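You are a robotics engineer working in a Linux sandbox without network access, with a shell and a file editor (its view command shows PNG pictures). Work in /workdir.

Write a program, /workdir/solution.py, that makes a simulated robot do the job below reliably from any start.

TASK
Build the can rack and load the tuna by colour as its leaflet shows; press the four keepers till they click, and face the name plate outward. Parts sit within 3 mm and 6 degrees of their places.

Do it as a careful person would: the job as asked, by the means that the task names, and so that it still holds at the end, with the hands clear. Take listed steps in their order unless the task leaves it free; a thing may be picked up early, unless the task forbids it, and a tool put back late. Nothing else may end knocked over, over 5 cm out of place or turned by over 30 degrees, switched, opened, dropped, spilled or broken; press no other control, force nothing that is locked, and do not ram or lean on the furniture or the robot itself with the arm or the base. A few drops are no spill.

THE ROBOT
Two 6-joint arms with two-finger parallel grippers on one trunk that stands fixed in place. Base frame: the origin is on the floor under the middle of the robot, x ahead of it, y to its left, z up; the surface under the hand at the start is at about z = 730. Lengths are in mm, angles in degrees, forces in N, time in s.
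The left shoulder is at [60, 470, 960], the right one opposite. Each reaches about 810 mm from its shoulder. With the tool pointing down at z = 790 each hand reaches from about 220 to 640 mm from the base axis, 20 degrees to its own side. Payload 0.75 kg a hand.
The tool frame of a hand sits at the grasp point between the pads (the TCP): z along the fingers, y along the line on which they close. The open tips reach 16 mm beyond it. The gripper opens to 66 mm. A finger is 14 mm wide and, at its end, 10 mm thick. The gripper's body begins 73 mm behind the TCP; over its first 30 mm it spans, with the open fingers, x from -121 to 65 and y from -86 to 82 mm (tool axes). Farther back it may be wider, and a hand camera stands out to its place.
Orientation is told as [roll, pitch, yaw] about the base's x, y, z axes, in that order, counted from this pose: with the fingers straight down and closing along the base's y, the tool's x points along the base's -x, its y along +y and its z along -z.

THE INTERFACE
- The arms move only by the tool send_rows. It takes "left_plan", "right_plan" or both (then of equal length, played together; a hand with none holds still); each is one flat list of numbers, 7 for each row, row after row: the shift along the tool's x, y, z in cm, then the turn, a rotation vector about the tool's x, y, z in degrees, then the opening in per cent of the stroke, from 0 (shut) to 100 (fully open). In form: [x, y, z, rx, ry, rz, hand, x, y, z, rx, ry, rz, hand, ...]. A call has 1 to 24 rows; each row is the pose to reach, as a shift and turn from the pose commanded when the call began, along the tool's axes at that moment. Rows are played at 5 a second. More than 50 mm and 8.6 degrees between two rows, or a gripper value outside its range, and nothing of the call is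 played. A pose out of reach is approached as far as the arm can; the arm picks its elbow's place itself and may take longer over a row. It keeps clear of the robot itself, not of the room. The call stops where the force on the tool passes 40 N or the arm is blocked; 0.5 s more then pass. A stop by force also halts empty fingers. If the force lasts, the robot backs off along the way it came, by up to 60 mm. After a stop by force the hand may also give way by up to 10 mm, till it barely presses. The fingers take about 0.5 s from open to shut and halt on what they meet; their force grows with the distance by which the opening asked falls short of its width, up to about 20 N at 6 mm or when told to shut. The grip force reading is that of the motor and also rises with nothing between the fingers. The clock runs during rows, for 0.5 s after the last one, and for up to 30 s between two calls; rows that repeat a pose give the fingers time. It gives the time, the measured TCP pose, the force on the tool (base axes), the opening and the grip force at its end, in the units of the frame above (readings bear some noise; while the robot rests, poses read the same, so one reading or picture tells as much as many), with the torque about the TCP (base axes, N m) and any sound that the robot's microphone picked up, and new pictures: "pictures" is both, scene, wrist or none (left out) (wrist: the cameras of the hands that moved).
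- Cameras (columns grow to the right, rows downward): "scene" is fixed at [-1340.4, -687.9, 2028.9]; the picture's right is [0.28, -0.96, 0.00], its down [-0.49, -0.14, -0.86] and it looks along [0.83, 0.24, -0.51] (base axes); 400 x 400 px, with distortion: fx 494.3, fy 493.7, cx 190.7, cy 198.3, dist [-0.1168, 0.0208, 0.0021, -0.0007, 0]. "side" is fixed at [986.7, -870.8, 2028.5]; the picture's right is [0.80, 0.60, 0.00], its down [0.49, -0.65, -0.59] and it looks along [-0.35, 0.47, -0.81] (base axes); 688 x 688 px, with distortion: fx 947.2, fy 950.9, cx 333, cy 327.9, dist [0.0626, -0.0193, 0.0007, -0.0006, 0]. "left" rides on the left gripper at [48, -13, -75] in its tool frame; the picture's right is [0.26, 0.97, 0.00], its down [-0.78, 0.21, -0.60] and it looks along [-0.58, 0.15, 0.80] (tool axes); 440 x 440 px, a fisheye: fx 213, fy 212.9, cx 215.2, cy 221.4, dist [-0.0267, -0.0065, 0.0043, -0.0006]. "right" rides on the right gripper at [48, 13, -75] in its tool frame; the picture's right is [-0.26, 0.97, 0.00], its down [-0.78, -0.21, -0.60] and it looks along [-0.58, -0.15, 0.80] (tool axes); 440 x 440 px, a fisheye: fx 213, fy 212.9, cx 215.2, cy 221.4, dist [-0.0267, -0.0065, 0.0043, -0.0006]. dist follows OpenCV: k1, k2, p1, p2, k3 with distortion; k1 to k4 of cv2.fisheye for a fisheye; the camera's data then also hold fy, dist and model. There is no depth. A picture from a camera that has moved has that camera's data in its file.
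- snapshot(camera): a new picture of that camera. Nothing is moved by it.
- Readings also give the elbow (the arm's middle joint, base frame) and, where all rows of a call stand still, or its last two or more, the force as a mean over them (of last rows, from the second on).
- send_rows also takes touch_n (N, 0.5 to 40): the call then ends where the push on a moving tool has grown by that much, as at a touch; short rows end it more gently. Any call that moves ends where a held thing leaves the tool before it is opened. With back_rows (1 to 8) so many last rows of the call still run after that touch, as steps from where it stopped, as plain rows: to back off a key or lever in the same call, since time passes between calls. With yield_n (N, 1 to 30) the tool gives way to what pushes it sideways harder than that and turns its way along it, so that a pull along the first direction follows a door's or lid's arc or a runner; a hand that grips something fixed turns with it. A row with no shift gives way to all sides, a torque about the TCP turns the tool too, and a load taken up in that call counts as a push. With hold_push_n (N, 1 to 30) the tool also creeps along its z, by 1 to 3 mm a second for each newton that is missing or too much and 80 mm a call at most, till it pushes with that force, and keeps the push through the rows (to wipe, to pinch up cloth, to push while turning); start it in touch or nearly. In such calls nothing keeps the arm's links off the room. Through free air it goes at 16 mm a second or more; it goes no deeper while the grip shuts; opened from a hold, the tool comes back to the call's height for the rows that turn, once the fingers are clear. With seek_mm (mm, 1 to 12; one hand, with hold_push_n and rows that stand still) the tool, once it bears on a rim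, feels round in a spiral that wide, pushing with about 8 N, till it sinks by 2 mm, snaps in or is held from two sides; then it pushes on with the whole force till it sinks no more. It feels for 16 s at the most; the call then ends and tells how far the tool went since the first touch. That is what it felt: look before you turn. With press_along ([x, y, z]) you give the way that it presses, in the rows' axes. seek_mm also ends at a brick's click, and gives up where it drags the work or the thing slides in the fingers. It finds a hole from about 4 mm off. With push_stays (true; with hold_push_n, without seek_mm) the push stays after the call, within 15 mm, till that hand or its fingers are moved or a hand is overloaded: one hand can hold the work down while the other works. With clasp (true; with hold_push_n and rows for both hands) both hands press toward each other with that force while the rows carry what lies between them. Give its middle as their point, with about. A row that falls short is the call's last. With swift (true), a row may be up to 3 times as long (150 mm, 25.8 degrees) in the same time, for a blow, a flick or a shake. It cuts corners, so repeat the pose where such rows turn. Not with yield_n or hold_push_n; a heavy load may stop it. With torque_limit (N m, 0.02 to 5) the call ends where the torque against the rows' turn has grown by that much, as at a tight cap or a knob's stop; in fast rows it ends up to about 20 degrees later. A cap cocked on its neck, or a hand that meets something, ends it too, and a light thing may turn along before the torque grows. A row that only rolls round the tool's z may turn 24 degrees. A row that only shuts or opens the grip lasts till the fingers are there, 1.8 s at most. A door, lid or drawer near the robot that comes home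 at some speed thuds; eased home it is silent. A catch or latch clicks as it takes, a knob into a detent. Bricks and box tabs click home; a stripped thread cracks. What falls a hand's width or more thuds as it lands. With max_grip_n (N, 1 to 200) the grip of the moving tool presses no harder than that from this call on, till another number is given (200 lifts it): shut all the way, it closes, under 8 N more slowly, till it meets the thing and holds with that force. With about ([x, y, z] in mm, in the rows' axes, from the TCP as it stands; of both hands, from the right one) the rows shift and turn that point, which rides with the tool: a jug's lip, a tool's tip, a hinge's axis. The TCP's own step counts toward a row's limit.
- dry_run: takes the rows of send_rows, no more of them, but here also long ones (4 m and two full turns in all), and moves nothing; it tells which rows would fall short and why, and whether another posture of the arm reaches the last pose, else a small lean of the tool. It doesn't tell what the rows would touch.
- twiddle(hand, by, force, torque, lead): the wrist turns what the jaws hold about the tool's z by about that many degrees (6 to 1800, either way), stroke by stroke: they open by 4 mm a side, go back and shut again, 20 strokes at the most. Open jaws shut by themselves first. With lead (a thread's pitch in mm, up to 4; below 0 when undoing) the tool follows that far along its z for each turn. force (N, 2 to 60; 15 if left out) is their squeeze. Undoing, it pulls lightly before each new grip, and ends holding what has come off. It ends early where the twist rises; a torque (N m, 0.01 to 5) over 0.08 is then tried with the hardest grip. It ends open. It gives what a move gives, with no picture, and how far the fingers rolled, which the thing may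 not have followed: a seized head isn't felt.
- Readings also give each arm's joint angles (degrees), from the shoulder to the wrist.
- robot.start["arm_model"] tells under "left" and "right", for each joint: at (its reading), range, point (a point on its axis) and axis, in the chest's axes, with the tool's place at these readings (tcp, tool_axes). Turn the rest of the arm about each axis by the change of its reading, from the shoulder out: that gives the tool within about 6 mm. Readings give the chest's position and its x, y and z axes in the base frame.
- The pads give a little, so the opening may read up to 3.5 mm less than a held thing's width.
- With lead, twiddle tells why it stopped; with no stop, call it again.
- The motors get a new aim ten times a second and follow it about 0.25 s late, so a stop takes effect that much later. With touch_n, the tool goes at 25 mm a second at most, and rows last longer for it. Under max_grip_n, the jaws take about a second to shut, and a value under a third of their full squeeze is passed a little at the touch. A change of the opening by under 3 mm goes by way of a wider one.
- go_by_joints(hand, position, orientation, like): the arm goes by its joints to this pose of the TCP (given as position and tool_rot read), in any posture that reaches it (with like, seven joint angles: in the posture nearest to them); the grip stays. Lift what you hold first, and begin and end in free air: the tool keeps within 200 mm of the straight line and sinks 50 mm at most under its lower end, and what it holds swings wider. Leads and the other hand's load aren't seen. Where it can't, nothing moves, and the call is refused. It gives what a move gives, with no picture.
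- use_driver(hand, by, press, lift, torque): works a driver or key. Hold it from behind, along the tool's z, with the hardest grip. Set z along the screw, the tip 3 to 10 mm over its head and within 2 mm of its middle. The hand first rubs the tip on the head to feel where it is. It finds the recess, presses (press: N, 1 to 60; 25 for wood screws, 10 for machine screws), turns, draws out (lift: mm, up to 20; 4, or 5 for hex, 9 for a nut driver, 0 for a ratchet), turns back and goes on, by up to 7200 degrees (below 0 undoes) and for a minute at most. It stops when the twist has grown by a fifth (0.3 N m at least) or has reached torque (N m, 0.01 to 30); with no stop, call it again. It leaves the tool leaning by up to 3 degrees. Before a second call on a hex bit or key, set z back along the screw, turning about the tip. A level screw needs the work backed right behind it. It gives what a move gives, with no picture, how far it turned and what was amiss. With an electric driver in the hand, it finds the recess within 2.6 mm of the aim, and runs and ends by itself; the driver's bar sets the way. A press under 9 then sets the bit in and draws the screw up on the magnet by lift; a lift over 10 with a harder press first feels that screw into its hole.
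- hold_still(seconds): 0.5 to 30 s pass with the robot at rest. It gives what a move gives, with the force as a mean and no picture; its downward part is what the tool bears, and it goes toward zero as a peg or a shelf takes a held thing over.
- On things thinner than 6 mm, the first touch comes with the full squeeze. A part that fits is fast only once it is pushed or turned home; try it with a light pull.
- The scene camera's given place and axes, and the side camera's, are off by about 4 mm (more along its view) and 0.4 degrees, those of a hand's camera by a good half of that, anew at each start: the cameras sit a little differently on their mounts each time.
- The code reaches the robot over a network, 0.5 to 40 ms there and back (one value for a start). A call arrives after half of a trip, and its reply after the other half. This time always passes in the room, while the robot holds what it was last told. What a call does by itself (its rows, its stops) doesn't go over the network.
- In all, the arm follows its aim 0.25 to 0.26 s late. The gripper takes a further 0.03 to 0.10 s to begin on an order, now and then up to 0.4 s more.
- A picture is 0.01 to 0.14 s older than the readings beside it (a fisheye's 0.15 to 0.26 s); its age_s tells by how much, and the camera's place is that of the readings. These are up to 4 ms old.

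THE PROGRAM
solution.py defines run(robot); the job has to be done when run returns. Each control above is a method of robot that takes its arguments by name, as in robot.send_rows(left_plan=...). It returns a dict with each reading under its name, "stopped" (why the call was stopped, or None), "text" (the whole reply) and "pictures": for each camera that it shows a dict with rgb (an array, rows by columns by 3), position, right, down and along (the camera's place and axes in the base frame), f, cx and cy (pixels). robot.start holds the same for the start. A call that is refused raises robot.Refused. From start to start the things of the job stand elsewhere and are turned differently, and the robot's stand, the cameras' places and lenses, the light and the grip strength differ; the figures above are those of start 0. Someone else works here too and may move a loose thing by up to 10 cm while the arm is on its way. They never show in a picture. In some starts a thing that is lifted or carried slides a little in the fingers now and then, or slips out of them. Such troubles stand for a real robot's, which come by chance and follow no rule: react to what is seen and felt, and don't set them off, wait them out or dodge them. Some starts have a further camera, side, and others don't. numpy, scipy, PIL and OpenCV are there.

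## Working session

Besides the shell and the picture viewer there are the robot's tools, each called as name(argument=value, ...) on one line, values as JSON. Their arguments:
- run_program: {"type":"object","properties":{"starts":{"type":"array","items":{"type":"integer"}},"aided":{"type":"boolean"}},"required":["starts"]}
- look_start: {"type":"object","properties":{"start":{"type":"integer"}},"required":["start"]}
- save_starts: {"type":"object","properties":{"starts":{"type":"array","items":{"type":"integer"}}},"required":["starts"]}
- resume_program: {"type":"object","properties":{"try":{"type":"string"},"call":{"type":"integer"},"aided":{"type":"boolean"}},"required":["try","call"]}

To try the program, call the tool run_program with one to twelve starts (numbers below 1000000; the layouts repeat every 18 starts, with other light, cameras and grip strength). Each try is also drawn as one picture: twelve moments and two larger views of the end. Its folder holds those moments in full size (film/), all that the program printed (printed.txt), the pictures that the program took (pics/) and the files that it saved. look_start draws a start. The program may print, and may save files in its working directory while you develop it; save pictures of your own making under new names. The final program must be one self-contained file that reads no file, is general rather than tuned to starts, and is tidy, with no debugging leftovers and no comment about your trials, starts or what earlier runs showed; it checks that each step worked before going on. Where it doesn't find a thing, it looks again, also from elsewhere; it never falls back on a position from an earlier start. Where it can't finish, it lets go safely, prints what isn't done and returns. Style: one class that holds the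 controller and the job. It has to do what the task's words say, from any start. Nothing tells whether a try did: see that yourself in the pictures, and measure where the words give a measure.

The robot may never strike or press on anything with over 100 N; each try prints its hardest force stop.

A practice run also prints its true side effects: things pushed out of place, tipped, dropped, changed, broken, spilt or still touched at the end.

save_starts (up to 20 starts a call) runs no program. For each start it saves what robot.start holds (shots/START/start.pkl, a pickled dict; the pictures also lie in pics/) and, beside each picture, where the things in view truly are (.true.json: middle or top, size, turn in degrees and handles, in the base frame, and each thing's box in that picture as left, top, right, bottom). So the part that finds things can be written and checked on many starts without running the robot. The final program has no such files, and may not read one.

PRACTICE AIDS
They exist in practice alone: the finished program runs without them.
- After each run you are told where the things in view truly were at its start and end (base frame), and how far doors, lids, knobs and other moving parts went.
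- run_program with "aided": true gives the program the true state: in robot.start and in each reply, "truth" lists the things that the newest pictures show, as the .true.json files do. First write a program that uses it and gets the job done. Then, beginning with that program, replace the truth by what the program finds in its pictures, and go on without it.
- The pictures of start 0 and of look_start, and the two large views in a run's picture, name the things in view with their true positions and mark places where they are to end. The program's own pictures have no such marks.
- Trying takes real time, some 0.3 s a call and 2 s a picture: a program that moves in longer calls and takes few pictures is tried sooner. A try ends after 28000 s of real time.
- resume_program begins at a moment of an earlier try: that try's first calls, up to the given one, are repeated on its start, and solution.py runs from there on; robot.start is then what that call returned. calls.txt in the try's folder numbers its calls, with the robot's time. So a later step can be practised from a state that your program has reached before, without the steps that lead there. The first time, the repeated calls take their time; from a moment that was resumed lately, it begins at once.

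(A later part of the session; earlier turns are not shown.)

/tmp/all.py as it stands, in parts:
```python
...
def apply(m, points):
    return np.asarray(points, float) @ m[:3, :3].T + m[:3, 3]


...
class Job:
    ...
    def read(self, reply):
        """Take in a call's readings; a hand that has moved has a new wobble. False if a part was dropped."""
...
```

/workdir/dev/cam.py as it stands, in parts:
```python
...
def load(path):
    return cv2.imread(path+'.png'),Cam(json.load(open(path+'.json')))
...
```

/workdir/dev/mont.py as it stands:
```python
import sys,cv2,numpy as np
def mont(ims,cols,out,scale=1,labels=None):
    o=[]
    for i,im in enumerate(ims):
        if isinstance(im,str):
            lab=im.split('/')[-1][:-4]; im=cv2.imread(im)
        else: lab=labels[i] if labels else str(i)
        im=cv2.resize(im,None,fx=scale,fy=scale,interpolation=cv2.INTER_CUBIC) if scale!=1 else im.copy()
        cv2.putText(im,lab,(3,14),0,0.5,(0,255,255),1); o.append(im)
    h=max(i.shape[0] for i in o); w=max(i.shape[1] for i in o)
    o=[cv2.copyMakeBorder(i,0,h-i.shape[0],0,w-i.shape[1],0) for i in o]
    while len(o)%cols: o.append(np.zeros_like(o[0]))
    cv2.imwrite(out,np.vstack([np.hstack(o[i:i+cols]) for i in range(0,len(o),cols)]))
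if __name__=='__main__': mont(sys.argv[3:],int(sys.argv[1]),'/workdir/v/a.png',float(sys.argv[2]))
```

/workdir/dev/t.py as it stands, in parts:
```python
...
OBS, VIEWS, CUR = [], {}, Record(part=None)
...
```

View /workdir/v/a.png

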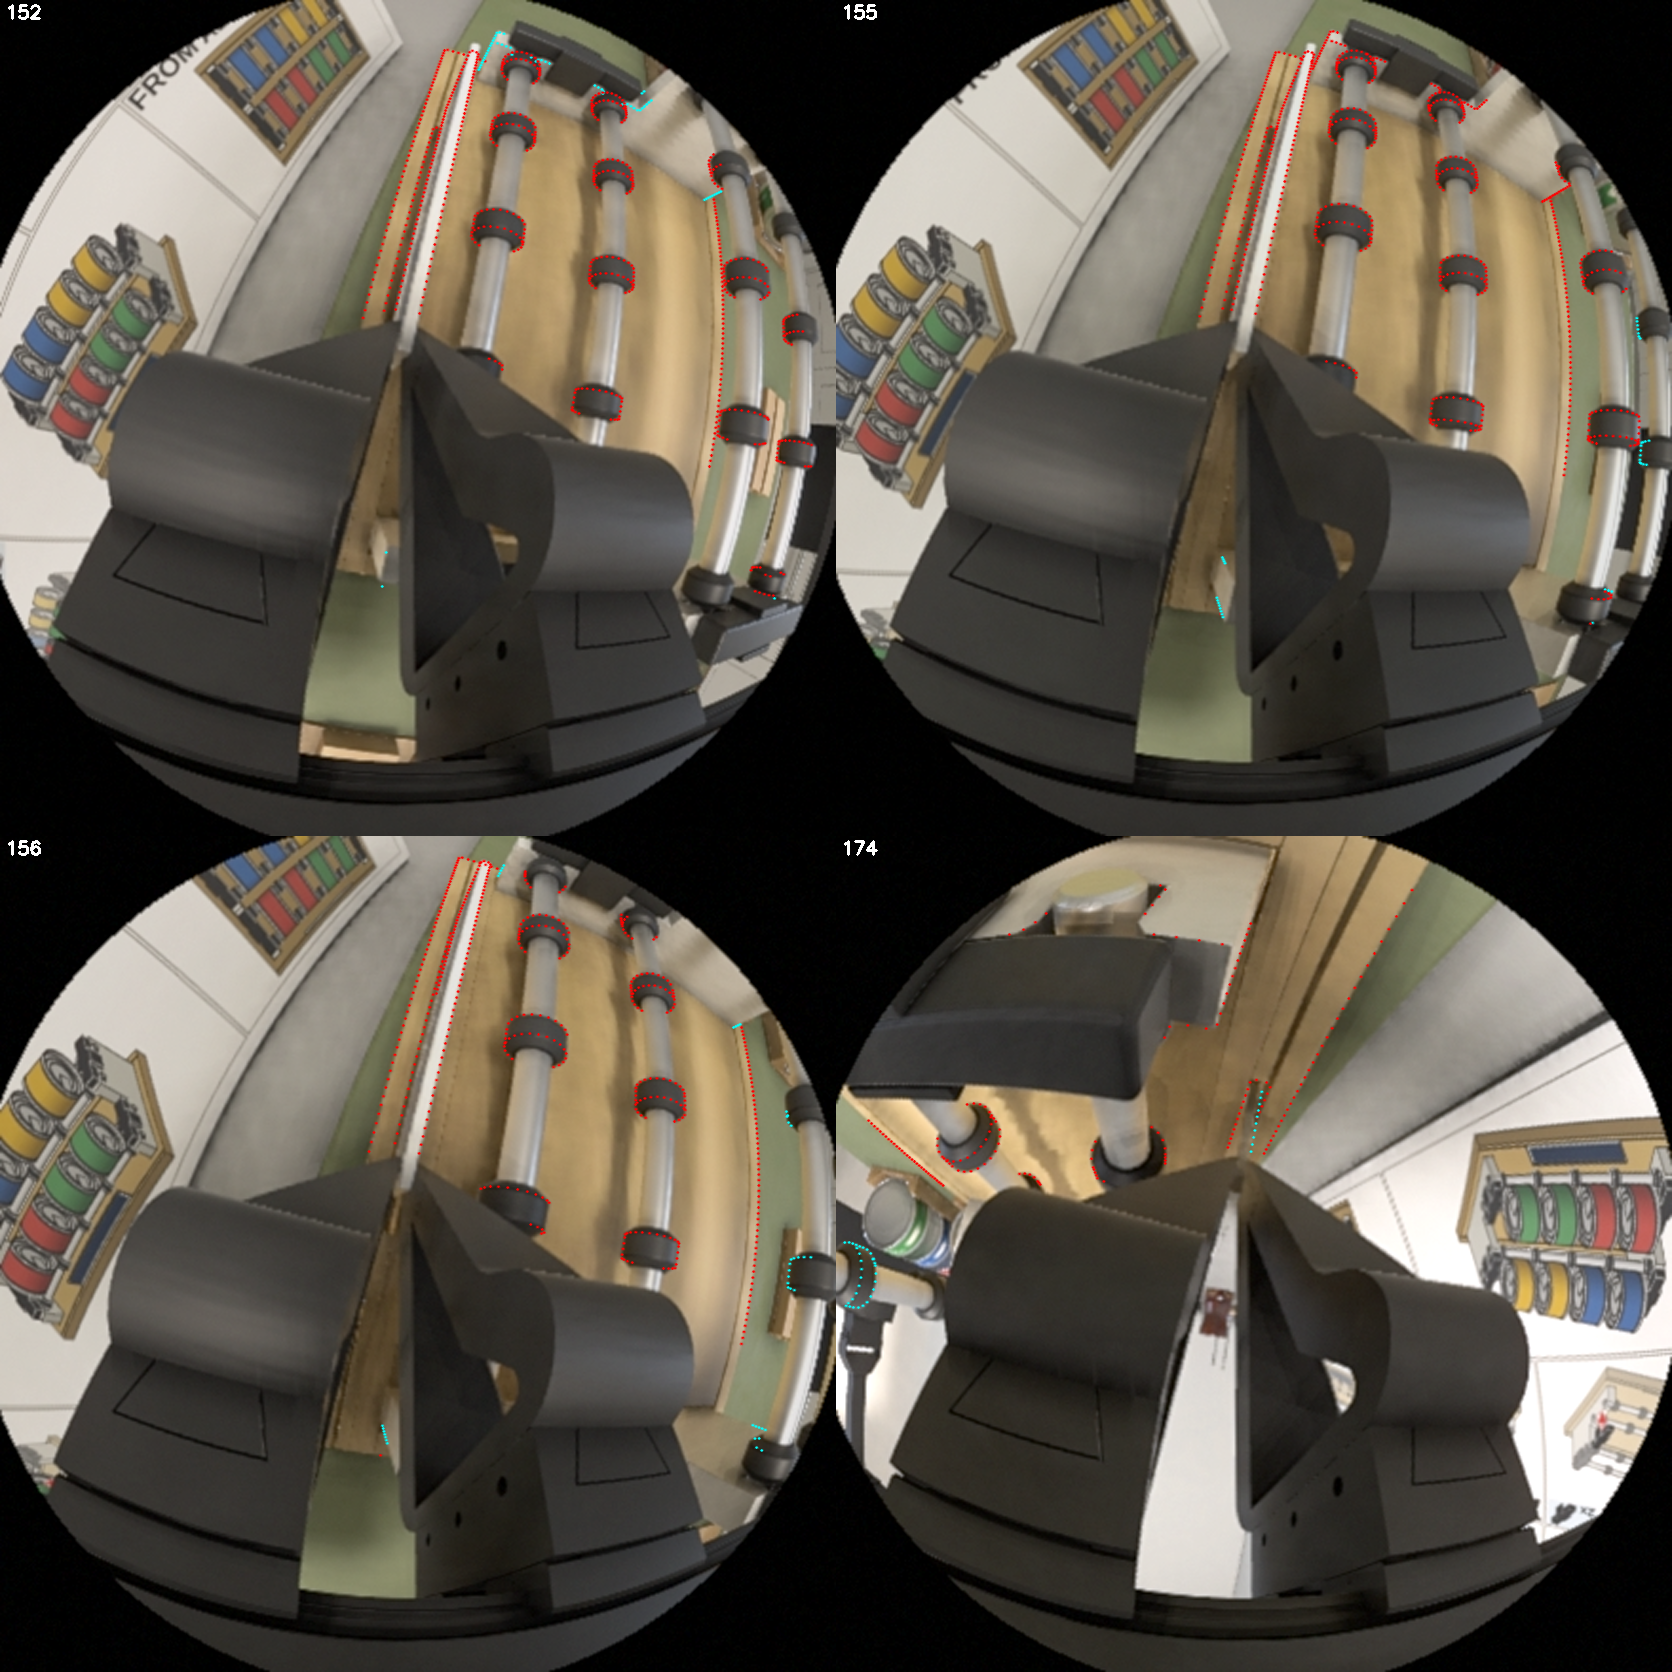

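```bash
cd /workdir && cat > dev/te.py <<'E'
# python dev/te.py RUN pic,pic : belief - truth for each part in view (base axes)
exec(open('/workdir/dev/tools.py').read())
run=glob.glob('/workdir/runs/'+sys.argv[1]+'*')[0]; OBS,V=pickle.load(open(run+'/obs.pkl','rb')); start,rec=pickle.load(open(run+'/rec.pkl','rb'))
snaps=[r for n,k,r in rec if n=='snapshot']; W={'side':'stepped side','rod':'collared rod','plate':'name plate','plinth':'plinth'}
for n in map(int,sys.argv[2].split(',')):
    truth=snaps[n-1].get('truth') or []; out=[]
    for tag,shape,at in V[n+1].parts if len(sys.argv)>3 else V[n].parts:
        w=W.get(tag.rstrip('0123456789')); same=[t for t in truth if w and w in t['name']]
        if same:
            mid=apply(at,shape.middle); t=min(same,key=lambda t:np.linalg.norm(mid-t['centre']))
            if np.linalg.norm(mid-t['centre'])<25: out.append('%s%s'%(tag[:2]+tag[-2:],(mid-t['centre']).round().astype(int))+(' @%s'%np.round(t['centre'],0) if w=='plinth' else ''))
    print(n,' '.join(out))
E
python dev/te.py 018_start1803 30,60,85,100,115,128,152,153,155,156,168,170,174,180,184,192; grep -n "fill #[6-9]" runs/018_start1803/log.txt
```

```text
30 plh4[ 7 -4 -1] @[500.   6. 752.] ple6[ 8 -2  0] ro19[ 8 -4  0] si20[ 8 -4  1] si21[10 -3  7] ro22[ 9 -3  0] ro23[ 8 -3  0] ro24[ 8 -4  0]
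60 plh4[ 9 -5 -1] @[499.   6. 752.] ple6[ 8 -3  0] ro19[ 9 -5  0] si20[ 9 -5  0] si21[ 8 -5  0] ro22[ 8 -5 -1] ro23[ 8 -5 -1] ro24[ 8 -6 -1]
85 plh4[ 9 -5 -1] @[499.   6. 752.] ple6[ 8 -3  0] ro19[ 9 -5  0] si20[11 -5  0] si21[ 9 -5  0] ro22[10 -4 -1] ro23[ 9 -3  0] ro24[10 -5  0]
100 plh4[ 9 -4 -1] @[499.   6. 752.] ple6[ 9 -3  0] ro19[ 8 -5  0] si20[ 9 -5 -1] si21[ 8 -4  0] ro22[ 9 -5 -1] ro23[ 8 -5 -1] ro24[ 9 -5 -1]
115 plh4[ 9 -4 -1] @[499.   6. 752.] ple6[ 9 -3  0] ro19[ 9 -3  0] si20[10 -4  0] si21[ 8 -4  0] ro22[ 9 -4 -1] ro23[ 8 -4 -1] ro24[10 -3 -1]
128 plh4[ 9 -4 -1] @[499.   6. 752.] ple6[ 9 -2  0] ro19[ 9 -3  0] si20[10 -4  0] si21[ 8 -4  0] ro22[ 9 -4 -1] ro23[ 8 -3 -1] ro24[10 -4 -1]
152 plh4[ 9 -4 -1] @[499.   6. 752.] ple6[9 3 2] ro19[ 9 -3  0] si20[10 -4  0] si21[ 9 -3  0] ro22[ 9 -3 -1] ro23[ 9 -3  0] ro24[10 -3  0]
153 plh4[10 -4 -1] @[499.   6. 752.] ple6[9 4 0] ro19[ 9 -4  0] si20[10 -4  0] si21[ 9 -4  0] ro22[10 -4 -1] ro23[ 9 -3  0] ro24[10 -4  0]
155 plh4[10 -4 -1] @[499.   6. 752.] ple6[9 3 0] ro19[ 9 -4  0] si20[10 -4  0] si21[ 9 -4  0] ro22[10 -4 -1] ro23[ 9 -3  0] ro24[10 -4  0]
156 plh4[10 -4 -1] @[499.   6. 752.] ple6[10  4 -6] ro19[ 9 -4  0] si20[10 -4  0] si21[ 9 -4  0] ro22[10 -4 -1] ro23[ 9 -3  0] ro24[10 -4  0]
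168 plh4[10 -4 -1] @[499.   6. 752.] ple6[10  5  3] ro19[10 -4  0] si20[10 -4  0] si21[ 9 -4  0] ro22[10 -4 -1] ro23[ 9 -3  0] ro24[10 -4  0]
170 plh4[10 -4 -1] @[499.   6. 752.] ple6[10  3  4] ro19[10 -4  0] si20[11 -4  0] si21[ 9 -4  0] ro22[10 -4 -1] ro23[ 9 -3  0] ro24[10 -4  0]
174 plh4[10 -4 -1] @[499.   6. 752.] ple6[9 3 3] ro19[10 -4  0] si20[10 -4  0] si21[ 9 -4  0] ro22[10 -4 -1] ro23[ 9 -3  0] ro24[10 -4  0]
180 plh4[10 -4 -1] @[499.   6. 752.] ple6[9 2 2] ro19[10 -4  0] si20[11 -4  0] si21[ 9 -4  0] ro22[10 -4 -1] ro23[ 9 -3  0] ro24[10 -4  0]
184 plh4[10 -5 -1] @[499.   6. 752.] ple6[11  1  2] ro19[10 -4  0] si20[11 -4  0] si21[ 9 -4  0] ro22[10 -4 -1] ro23[10 -4  0] ro24[10 -4  0]
192 plh4[10 -5  0] @[499.   6. 752.] ple6[11  0  2] ro19[10 -4  0] si20[11 -5  1] si21[ 9 -4  0] ro22[10 -4 -1] ro23[10 -4  0] ro24[10 -4  0]
132:176 p69   465s fill #6keeper
154:200 p79   540s fill #7keeper
183:236 p93   628s fill #8keeper
211:263 p104  710s fill #9keeper
```

```bash
cd /workdir; ls; wc -l src/*; cat dev/build.py
```

```text
dev
old
pics
runs
shots
solution.py
src
start0
v
    91 src/a_geom.py
   128 src/b_shapes.py
   324 src/c_view.py
    94 src/d_arm.py
    71 src/e_hand.py
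   258 src/f_parts.py
   178 src/j1_belief.py
   164 src/j2_drive.py
   172 src/j3_find.py
   133 src/j4_plan.py
   227 src/j5_skills.py
   104 src/j6_job.py
  1944 total
import sys,glob
text=''.join(open(p).read() for p in sorted(glob.glob('/workdir/src/*.py')))
if len(sys.argv)>1: text+=open('/workdir/dev/t.py').read().replace('#CONFIG',sys.argv[1])
open('/workdir/solution.py','w').write(text); compile(text,'solution.py','exec')
```

```bash
cd /workdir; cat src/a_geom.py src/b_shapes.py; wc -c src/*
```

```text
import contextlib
import functools
import heapq
import itertools
import math
from types import SimpleNamespace as Record

import cv2
import numpy as np
from scipy.spatial import ConvexHull
from scipy.spatial.distance import cdist
from scipy.spatial.transform import Rotation

X, Y, Z = np.eye(3)
DOWN = np.diag([-1.0, 1.0, -1.0])
TABLE = 730.0


# ---------------------------------------------------------------- poses (4 x 4; mm and degrees)

def unit(v):
    v = np.asarray(v, float)
    return v / (np.linalg.norm(v, axis=-1, keepdims=True) + 1e-12)


def turn(vector):
    """The rotation matrix of a rotation vector in degrees."""
    return cv2.Rodrigues(np.radians(np.asarray(vector, float)))[0]


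def turn_vector(matrix):
    return Rotation.from_matrix(matrix[:3, :3]).as_rotvec(degrees=True)


def pose(place=(0, 0, 0), axes=None, yaw=0.0):
    m = np.eye(4)
    m[:3, :3] = turn(Z * yaw) if axes is None else axes
    m[:3, 3] = place
    return m


def turns(vectors):
    """An array of poses, each of which only turns by its rotation vector."""
    m = np.tile(np.eye(4), (*vectors.shape[:-1], 1, 1))
    m[..., :3, :3] = Rotation.from_rotvec(vectors.reshape(-1, 3), degrees=True).as_matrix().reshape(*vectors.shape, 3)
    return m


def inv(m):
    return pose(-m[:3, :3].T @ m[:3, 3], m[:3, :3].T)


def apply(m, points):
    return np.asarray(points, float) @ m[:3, :3].T + m[:3, 3]


def shifted(m, by):
    return pose(m[:3, 3] + by, m[:3, :3])


def nudged(m, step):
    """m shifted by step[:3] and turned about its own origin by step[3:], both in the outer axes."""
    return pose(m[:3, 3] + step[:3], turn(step[3:]) @ m[:3, :3])


def gap(a, b):
    """The step that takes b to a."""
    return np.r_[a[:3, 3] - b[:3, 3], turn_vector(a[:3, :3] @ b[:3, :3].T)]


def between(a, b, shift, angle):
    """Poses from after a up to b, at most so far apart."""
    step = gap(b, a)
    count = int(max(np.linalg.norm(step[:3]) / shift, np.linalg.norm(step[3:]) / angle)) + 1
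    return [nudged(a, step * k / count) for k in range(1, count)] + [b]


def yaw_of(m):
    return np.degrees(np.arctan2(m[1, 0] - m[0, 1], m[0, 0] + m[1, 1]))


def wrap(angle):
    return (angle + 180.0) % 360.0 - 180.0


def spread(frame, shift, angle, about):
    """Columns of one-sigma steps of a body at `about` that shifts and turns along the axes of `frame`."""
    axes = frame[:3, :3]
    turns = axes * np.broadcast_to(angle, 3)
    lever = np.cross(np.radians(turns.T), about - frame[:3, 3]).T
    return np.block([[axes * np.broadcast_to(shift, 3), lever], [np.zeros((3, 3)), turns]])


# ---------------------------------------------------------------- shapes

def new_shape(look):
    """Convex solids, which hide and collide, and the edges that a camera can find on them.

    `look` names the picture channel in which the thing is brighter than its surroundings.
    An edge is a row of point, span, the normals of its two faces and the way to its bright side, if known.
    """
    return Record(look=look, planes=np.zeros((0, 10, 4)), corners=np.zeros((0, 3)),
                  edges=np.zeros((0, 5, 3)), tubes=[], middle=None, radius=0.0)


def add_solid(shape, corners):
    planes = np.unique(ConvexHull(corners).equations.round(4), axis=0)
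    shape.planes = np.concatenate([shape.planes, [np.resize(planes, (10, 4))]])
    shape.corners = np.concatenate([shape.corners, corners])
    shape.middle = (shape.corners.min(axis=0) + shape.corners.max(axis=0)) / 2
    shape.radius = np.linalg.norm(shape.corners - shape.middle, axis=1).max()
    return shape


def add_block(shape, low, high):
    return add_solid(shape, list(itertools.product(*zip(low, high))))


def add_drum(shape, y0, y1, radius):
    ring = [(np.cos(a), np.sin(a)) for a in np.radians(np.arange(0, 360, 45))]
    add_solid(shape, [(1.04 * radius * x, y, 1.04 * radius * z) for x, z in ring for y in (y0, y1)])


def add_line(shape, a, b, face, other, bright=(0, 0, 0), pitch=2.0):
    a, b = np.array(a, float), np.array(b, float)
    n = max(1, round(np.linalg.norm(b - a) / pitch))
    rows = [[a + (b - a) * (i + 0.5) / n, (b - a) / n, face, other, bright] for i in range(n)]
    shape.edges = np.concatenate([shape.edges, rows])


def add_box(shape, low, high):
    add_block(shape, low, high)
    ends = np.array([low, high], float)
    for k, u, v in itertools.product(range(3), (0, 1), (0, 1)):
        i, j = (k + 1) % 3, (k + 2) % 3
        a = ends[0].copy()
        a[i], a[j] = ends[u, i], ends[v, j]
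        b = a.copy()
        b[k] = high[k]
        add_line(shape, a, b, np.eye(3)[i] * (2 * u - 1), np.eye(3)[j] * (2 * v - 1))


def drop_seams(shape):
    """Take out the edges along which two of the solids meet."""
    point, _, face, other, _ = shape.edges.transpose(1, 0, 2)
    beside = np.array([point + face - other / 2, point + other - face / 2])
    inside = (beside @ shape.planes[:, None, :, :3].transpose(0, 1, 3, 2) + shape.planes[:, None, None, :, 3] < 0).all(axis=-1)
    shape.edges = shape.edges[~inside.any(axis=(0, 1))]


def add_outline(shape, x0, x1, y0, y1, sign, pitch=3.0):
    """The rim of a bright level face at z = 0 (sign 1), or of a dark recess in it (sign -1)."""
    for a, b, out in (((x0, y0), (x0, y1), -X), ((x1, y0), (x1, y1), X),
                      ((x0, y0), (x1, y0), -Y), ((x0, y1), (x1, y1), Y)):
        add_line(shape, (*a, 0), (*b, 0), Z, sign * out, -sign * out, pitch)


def add_circle(shape, centre, axis, radius, count, kind):
    u = unit(np.cross(axis, X))
    for angle in np.arange(count) * 2 * np.pi / count:
        out = u * np.cos(angle) + np.cross(axis, u) * np.sin(angle)
        faces = {'rim': (axis, out, 0 * X), 'hole': (axis, axis, out), 'band': (out, out, -axis)}[kind]
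        row = [centre + radius * out, np.cross(axis, out) * 2 * np.pi * radius / count, *faces]
        shape.edges = np.concatenate([shape.edges, [row]])


def add_tube(shape, y0, y1, radius, count):
    """A cylinder's flank along y, which shows as two outlines."""
    shape.tubes += [(y0 + (y1 - y0) * (i + 0.5) / count, (y1 - y0) / count, radius) for i in range(count)]


def edges_from(shape, eye):
    """The shape's edges, with the outlines of its tubes for an eye at this place."""
    rows, away = [shape.edges], np.hypot(eye[0], eye[2])
    to_eye = eye * (1, 0, 1) / away
    across = np.array([to_eye[2], 0, -to_eye[0]])
    for y, span, radius in shape.tubes:
        c = min(radius / away, 1)
        for side in (-1, 1):
            out = c * to_eye + side * np.sqrt(1 - c * c) * across
            rows.append([[y * Y + radius * out, span * Y, to_eye, -to_eye, -out]])
    return np.concatenate(rows)


def hidden(points, things):
    """Which points lie behind one of the things, each a (shape, pose), as seen from the origin."""
    out, length = np.zeros(len(points), bool), np.linalg.norm(points, axis=1)
    for shape, at in things:
        middle = apply(at, shape.middle)
        along = np.clip(points @ middle / length, 0, length)
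        near = middle @ middle - 2 * along * (points @ middle) / length + along ** 2 < shape.radius ** 2
        if near.any():
            normals = shape.planes[..., :3] @ at[:3, :3].T
            height = (shape.planes[..., 3] - normals @ at[:3, 3] + 0.25)[..., None]
            slope = normals @ points[near].T
            t = -height / np.where(np.abs(slope) < 1e-9, 1e-9, slope)
            enter, leave = np.where(slope < 0, t, 0).max(axis=1), np.where(slope < 0, 1, t).min(axis=1)
            out[near] |= ((enter < leave) & (enter < 1 - 0.5 / length[near])).any(axis=0)
    return out


def room(balls, things, enough=30.0):
    """The least gap between the balls (rows of x, y, z, radius) and the things, up to `enough`."""
    for shape, at in things:
        local = (balls[:, :3] - at[:3, 3]) @ at[:3, :3]
        near = ((local - shape.middle) ** 2).sum(axis=1) < (shape.radius + enough + balls[:, 3]) ** 2
        if near.any():
            heights = shape.planes[..., :3] @ local[near].T + shape.planes[..., 3:]
            enough = min(enough, (heights.max(axis=1) - balls[near, 3]).min())
    return enough


def moved(at, balls):
    return np.column_stack([apply(at, balls[:, :3]), balls[:, 3]])


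def apart(balls, others):
    """The least gap between two sets of balls."""
    return (cdist(balls[:, :3], others[:, :3]) - balls[:, 3:] - others[:, 3]).min()
  2594 src/a_geom.py
  5786 src/b_shapes.py
 18694 src/c_view.py
  4485 src/d_arm.py
  3633 src/e_hand.py
 14384 src/f_parts.py
  9306 src/j1_belief.py
  8661 src/j2_drive.py
 11285 src/j3_find.py
  8437 src/j4_plan.py
 12147 src/j5_skills.py
  5014 src/j6_job.py
104426 total
```

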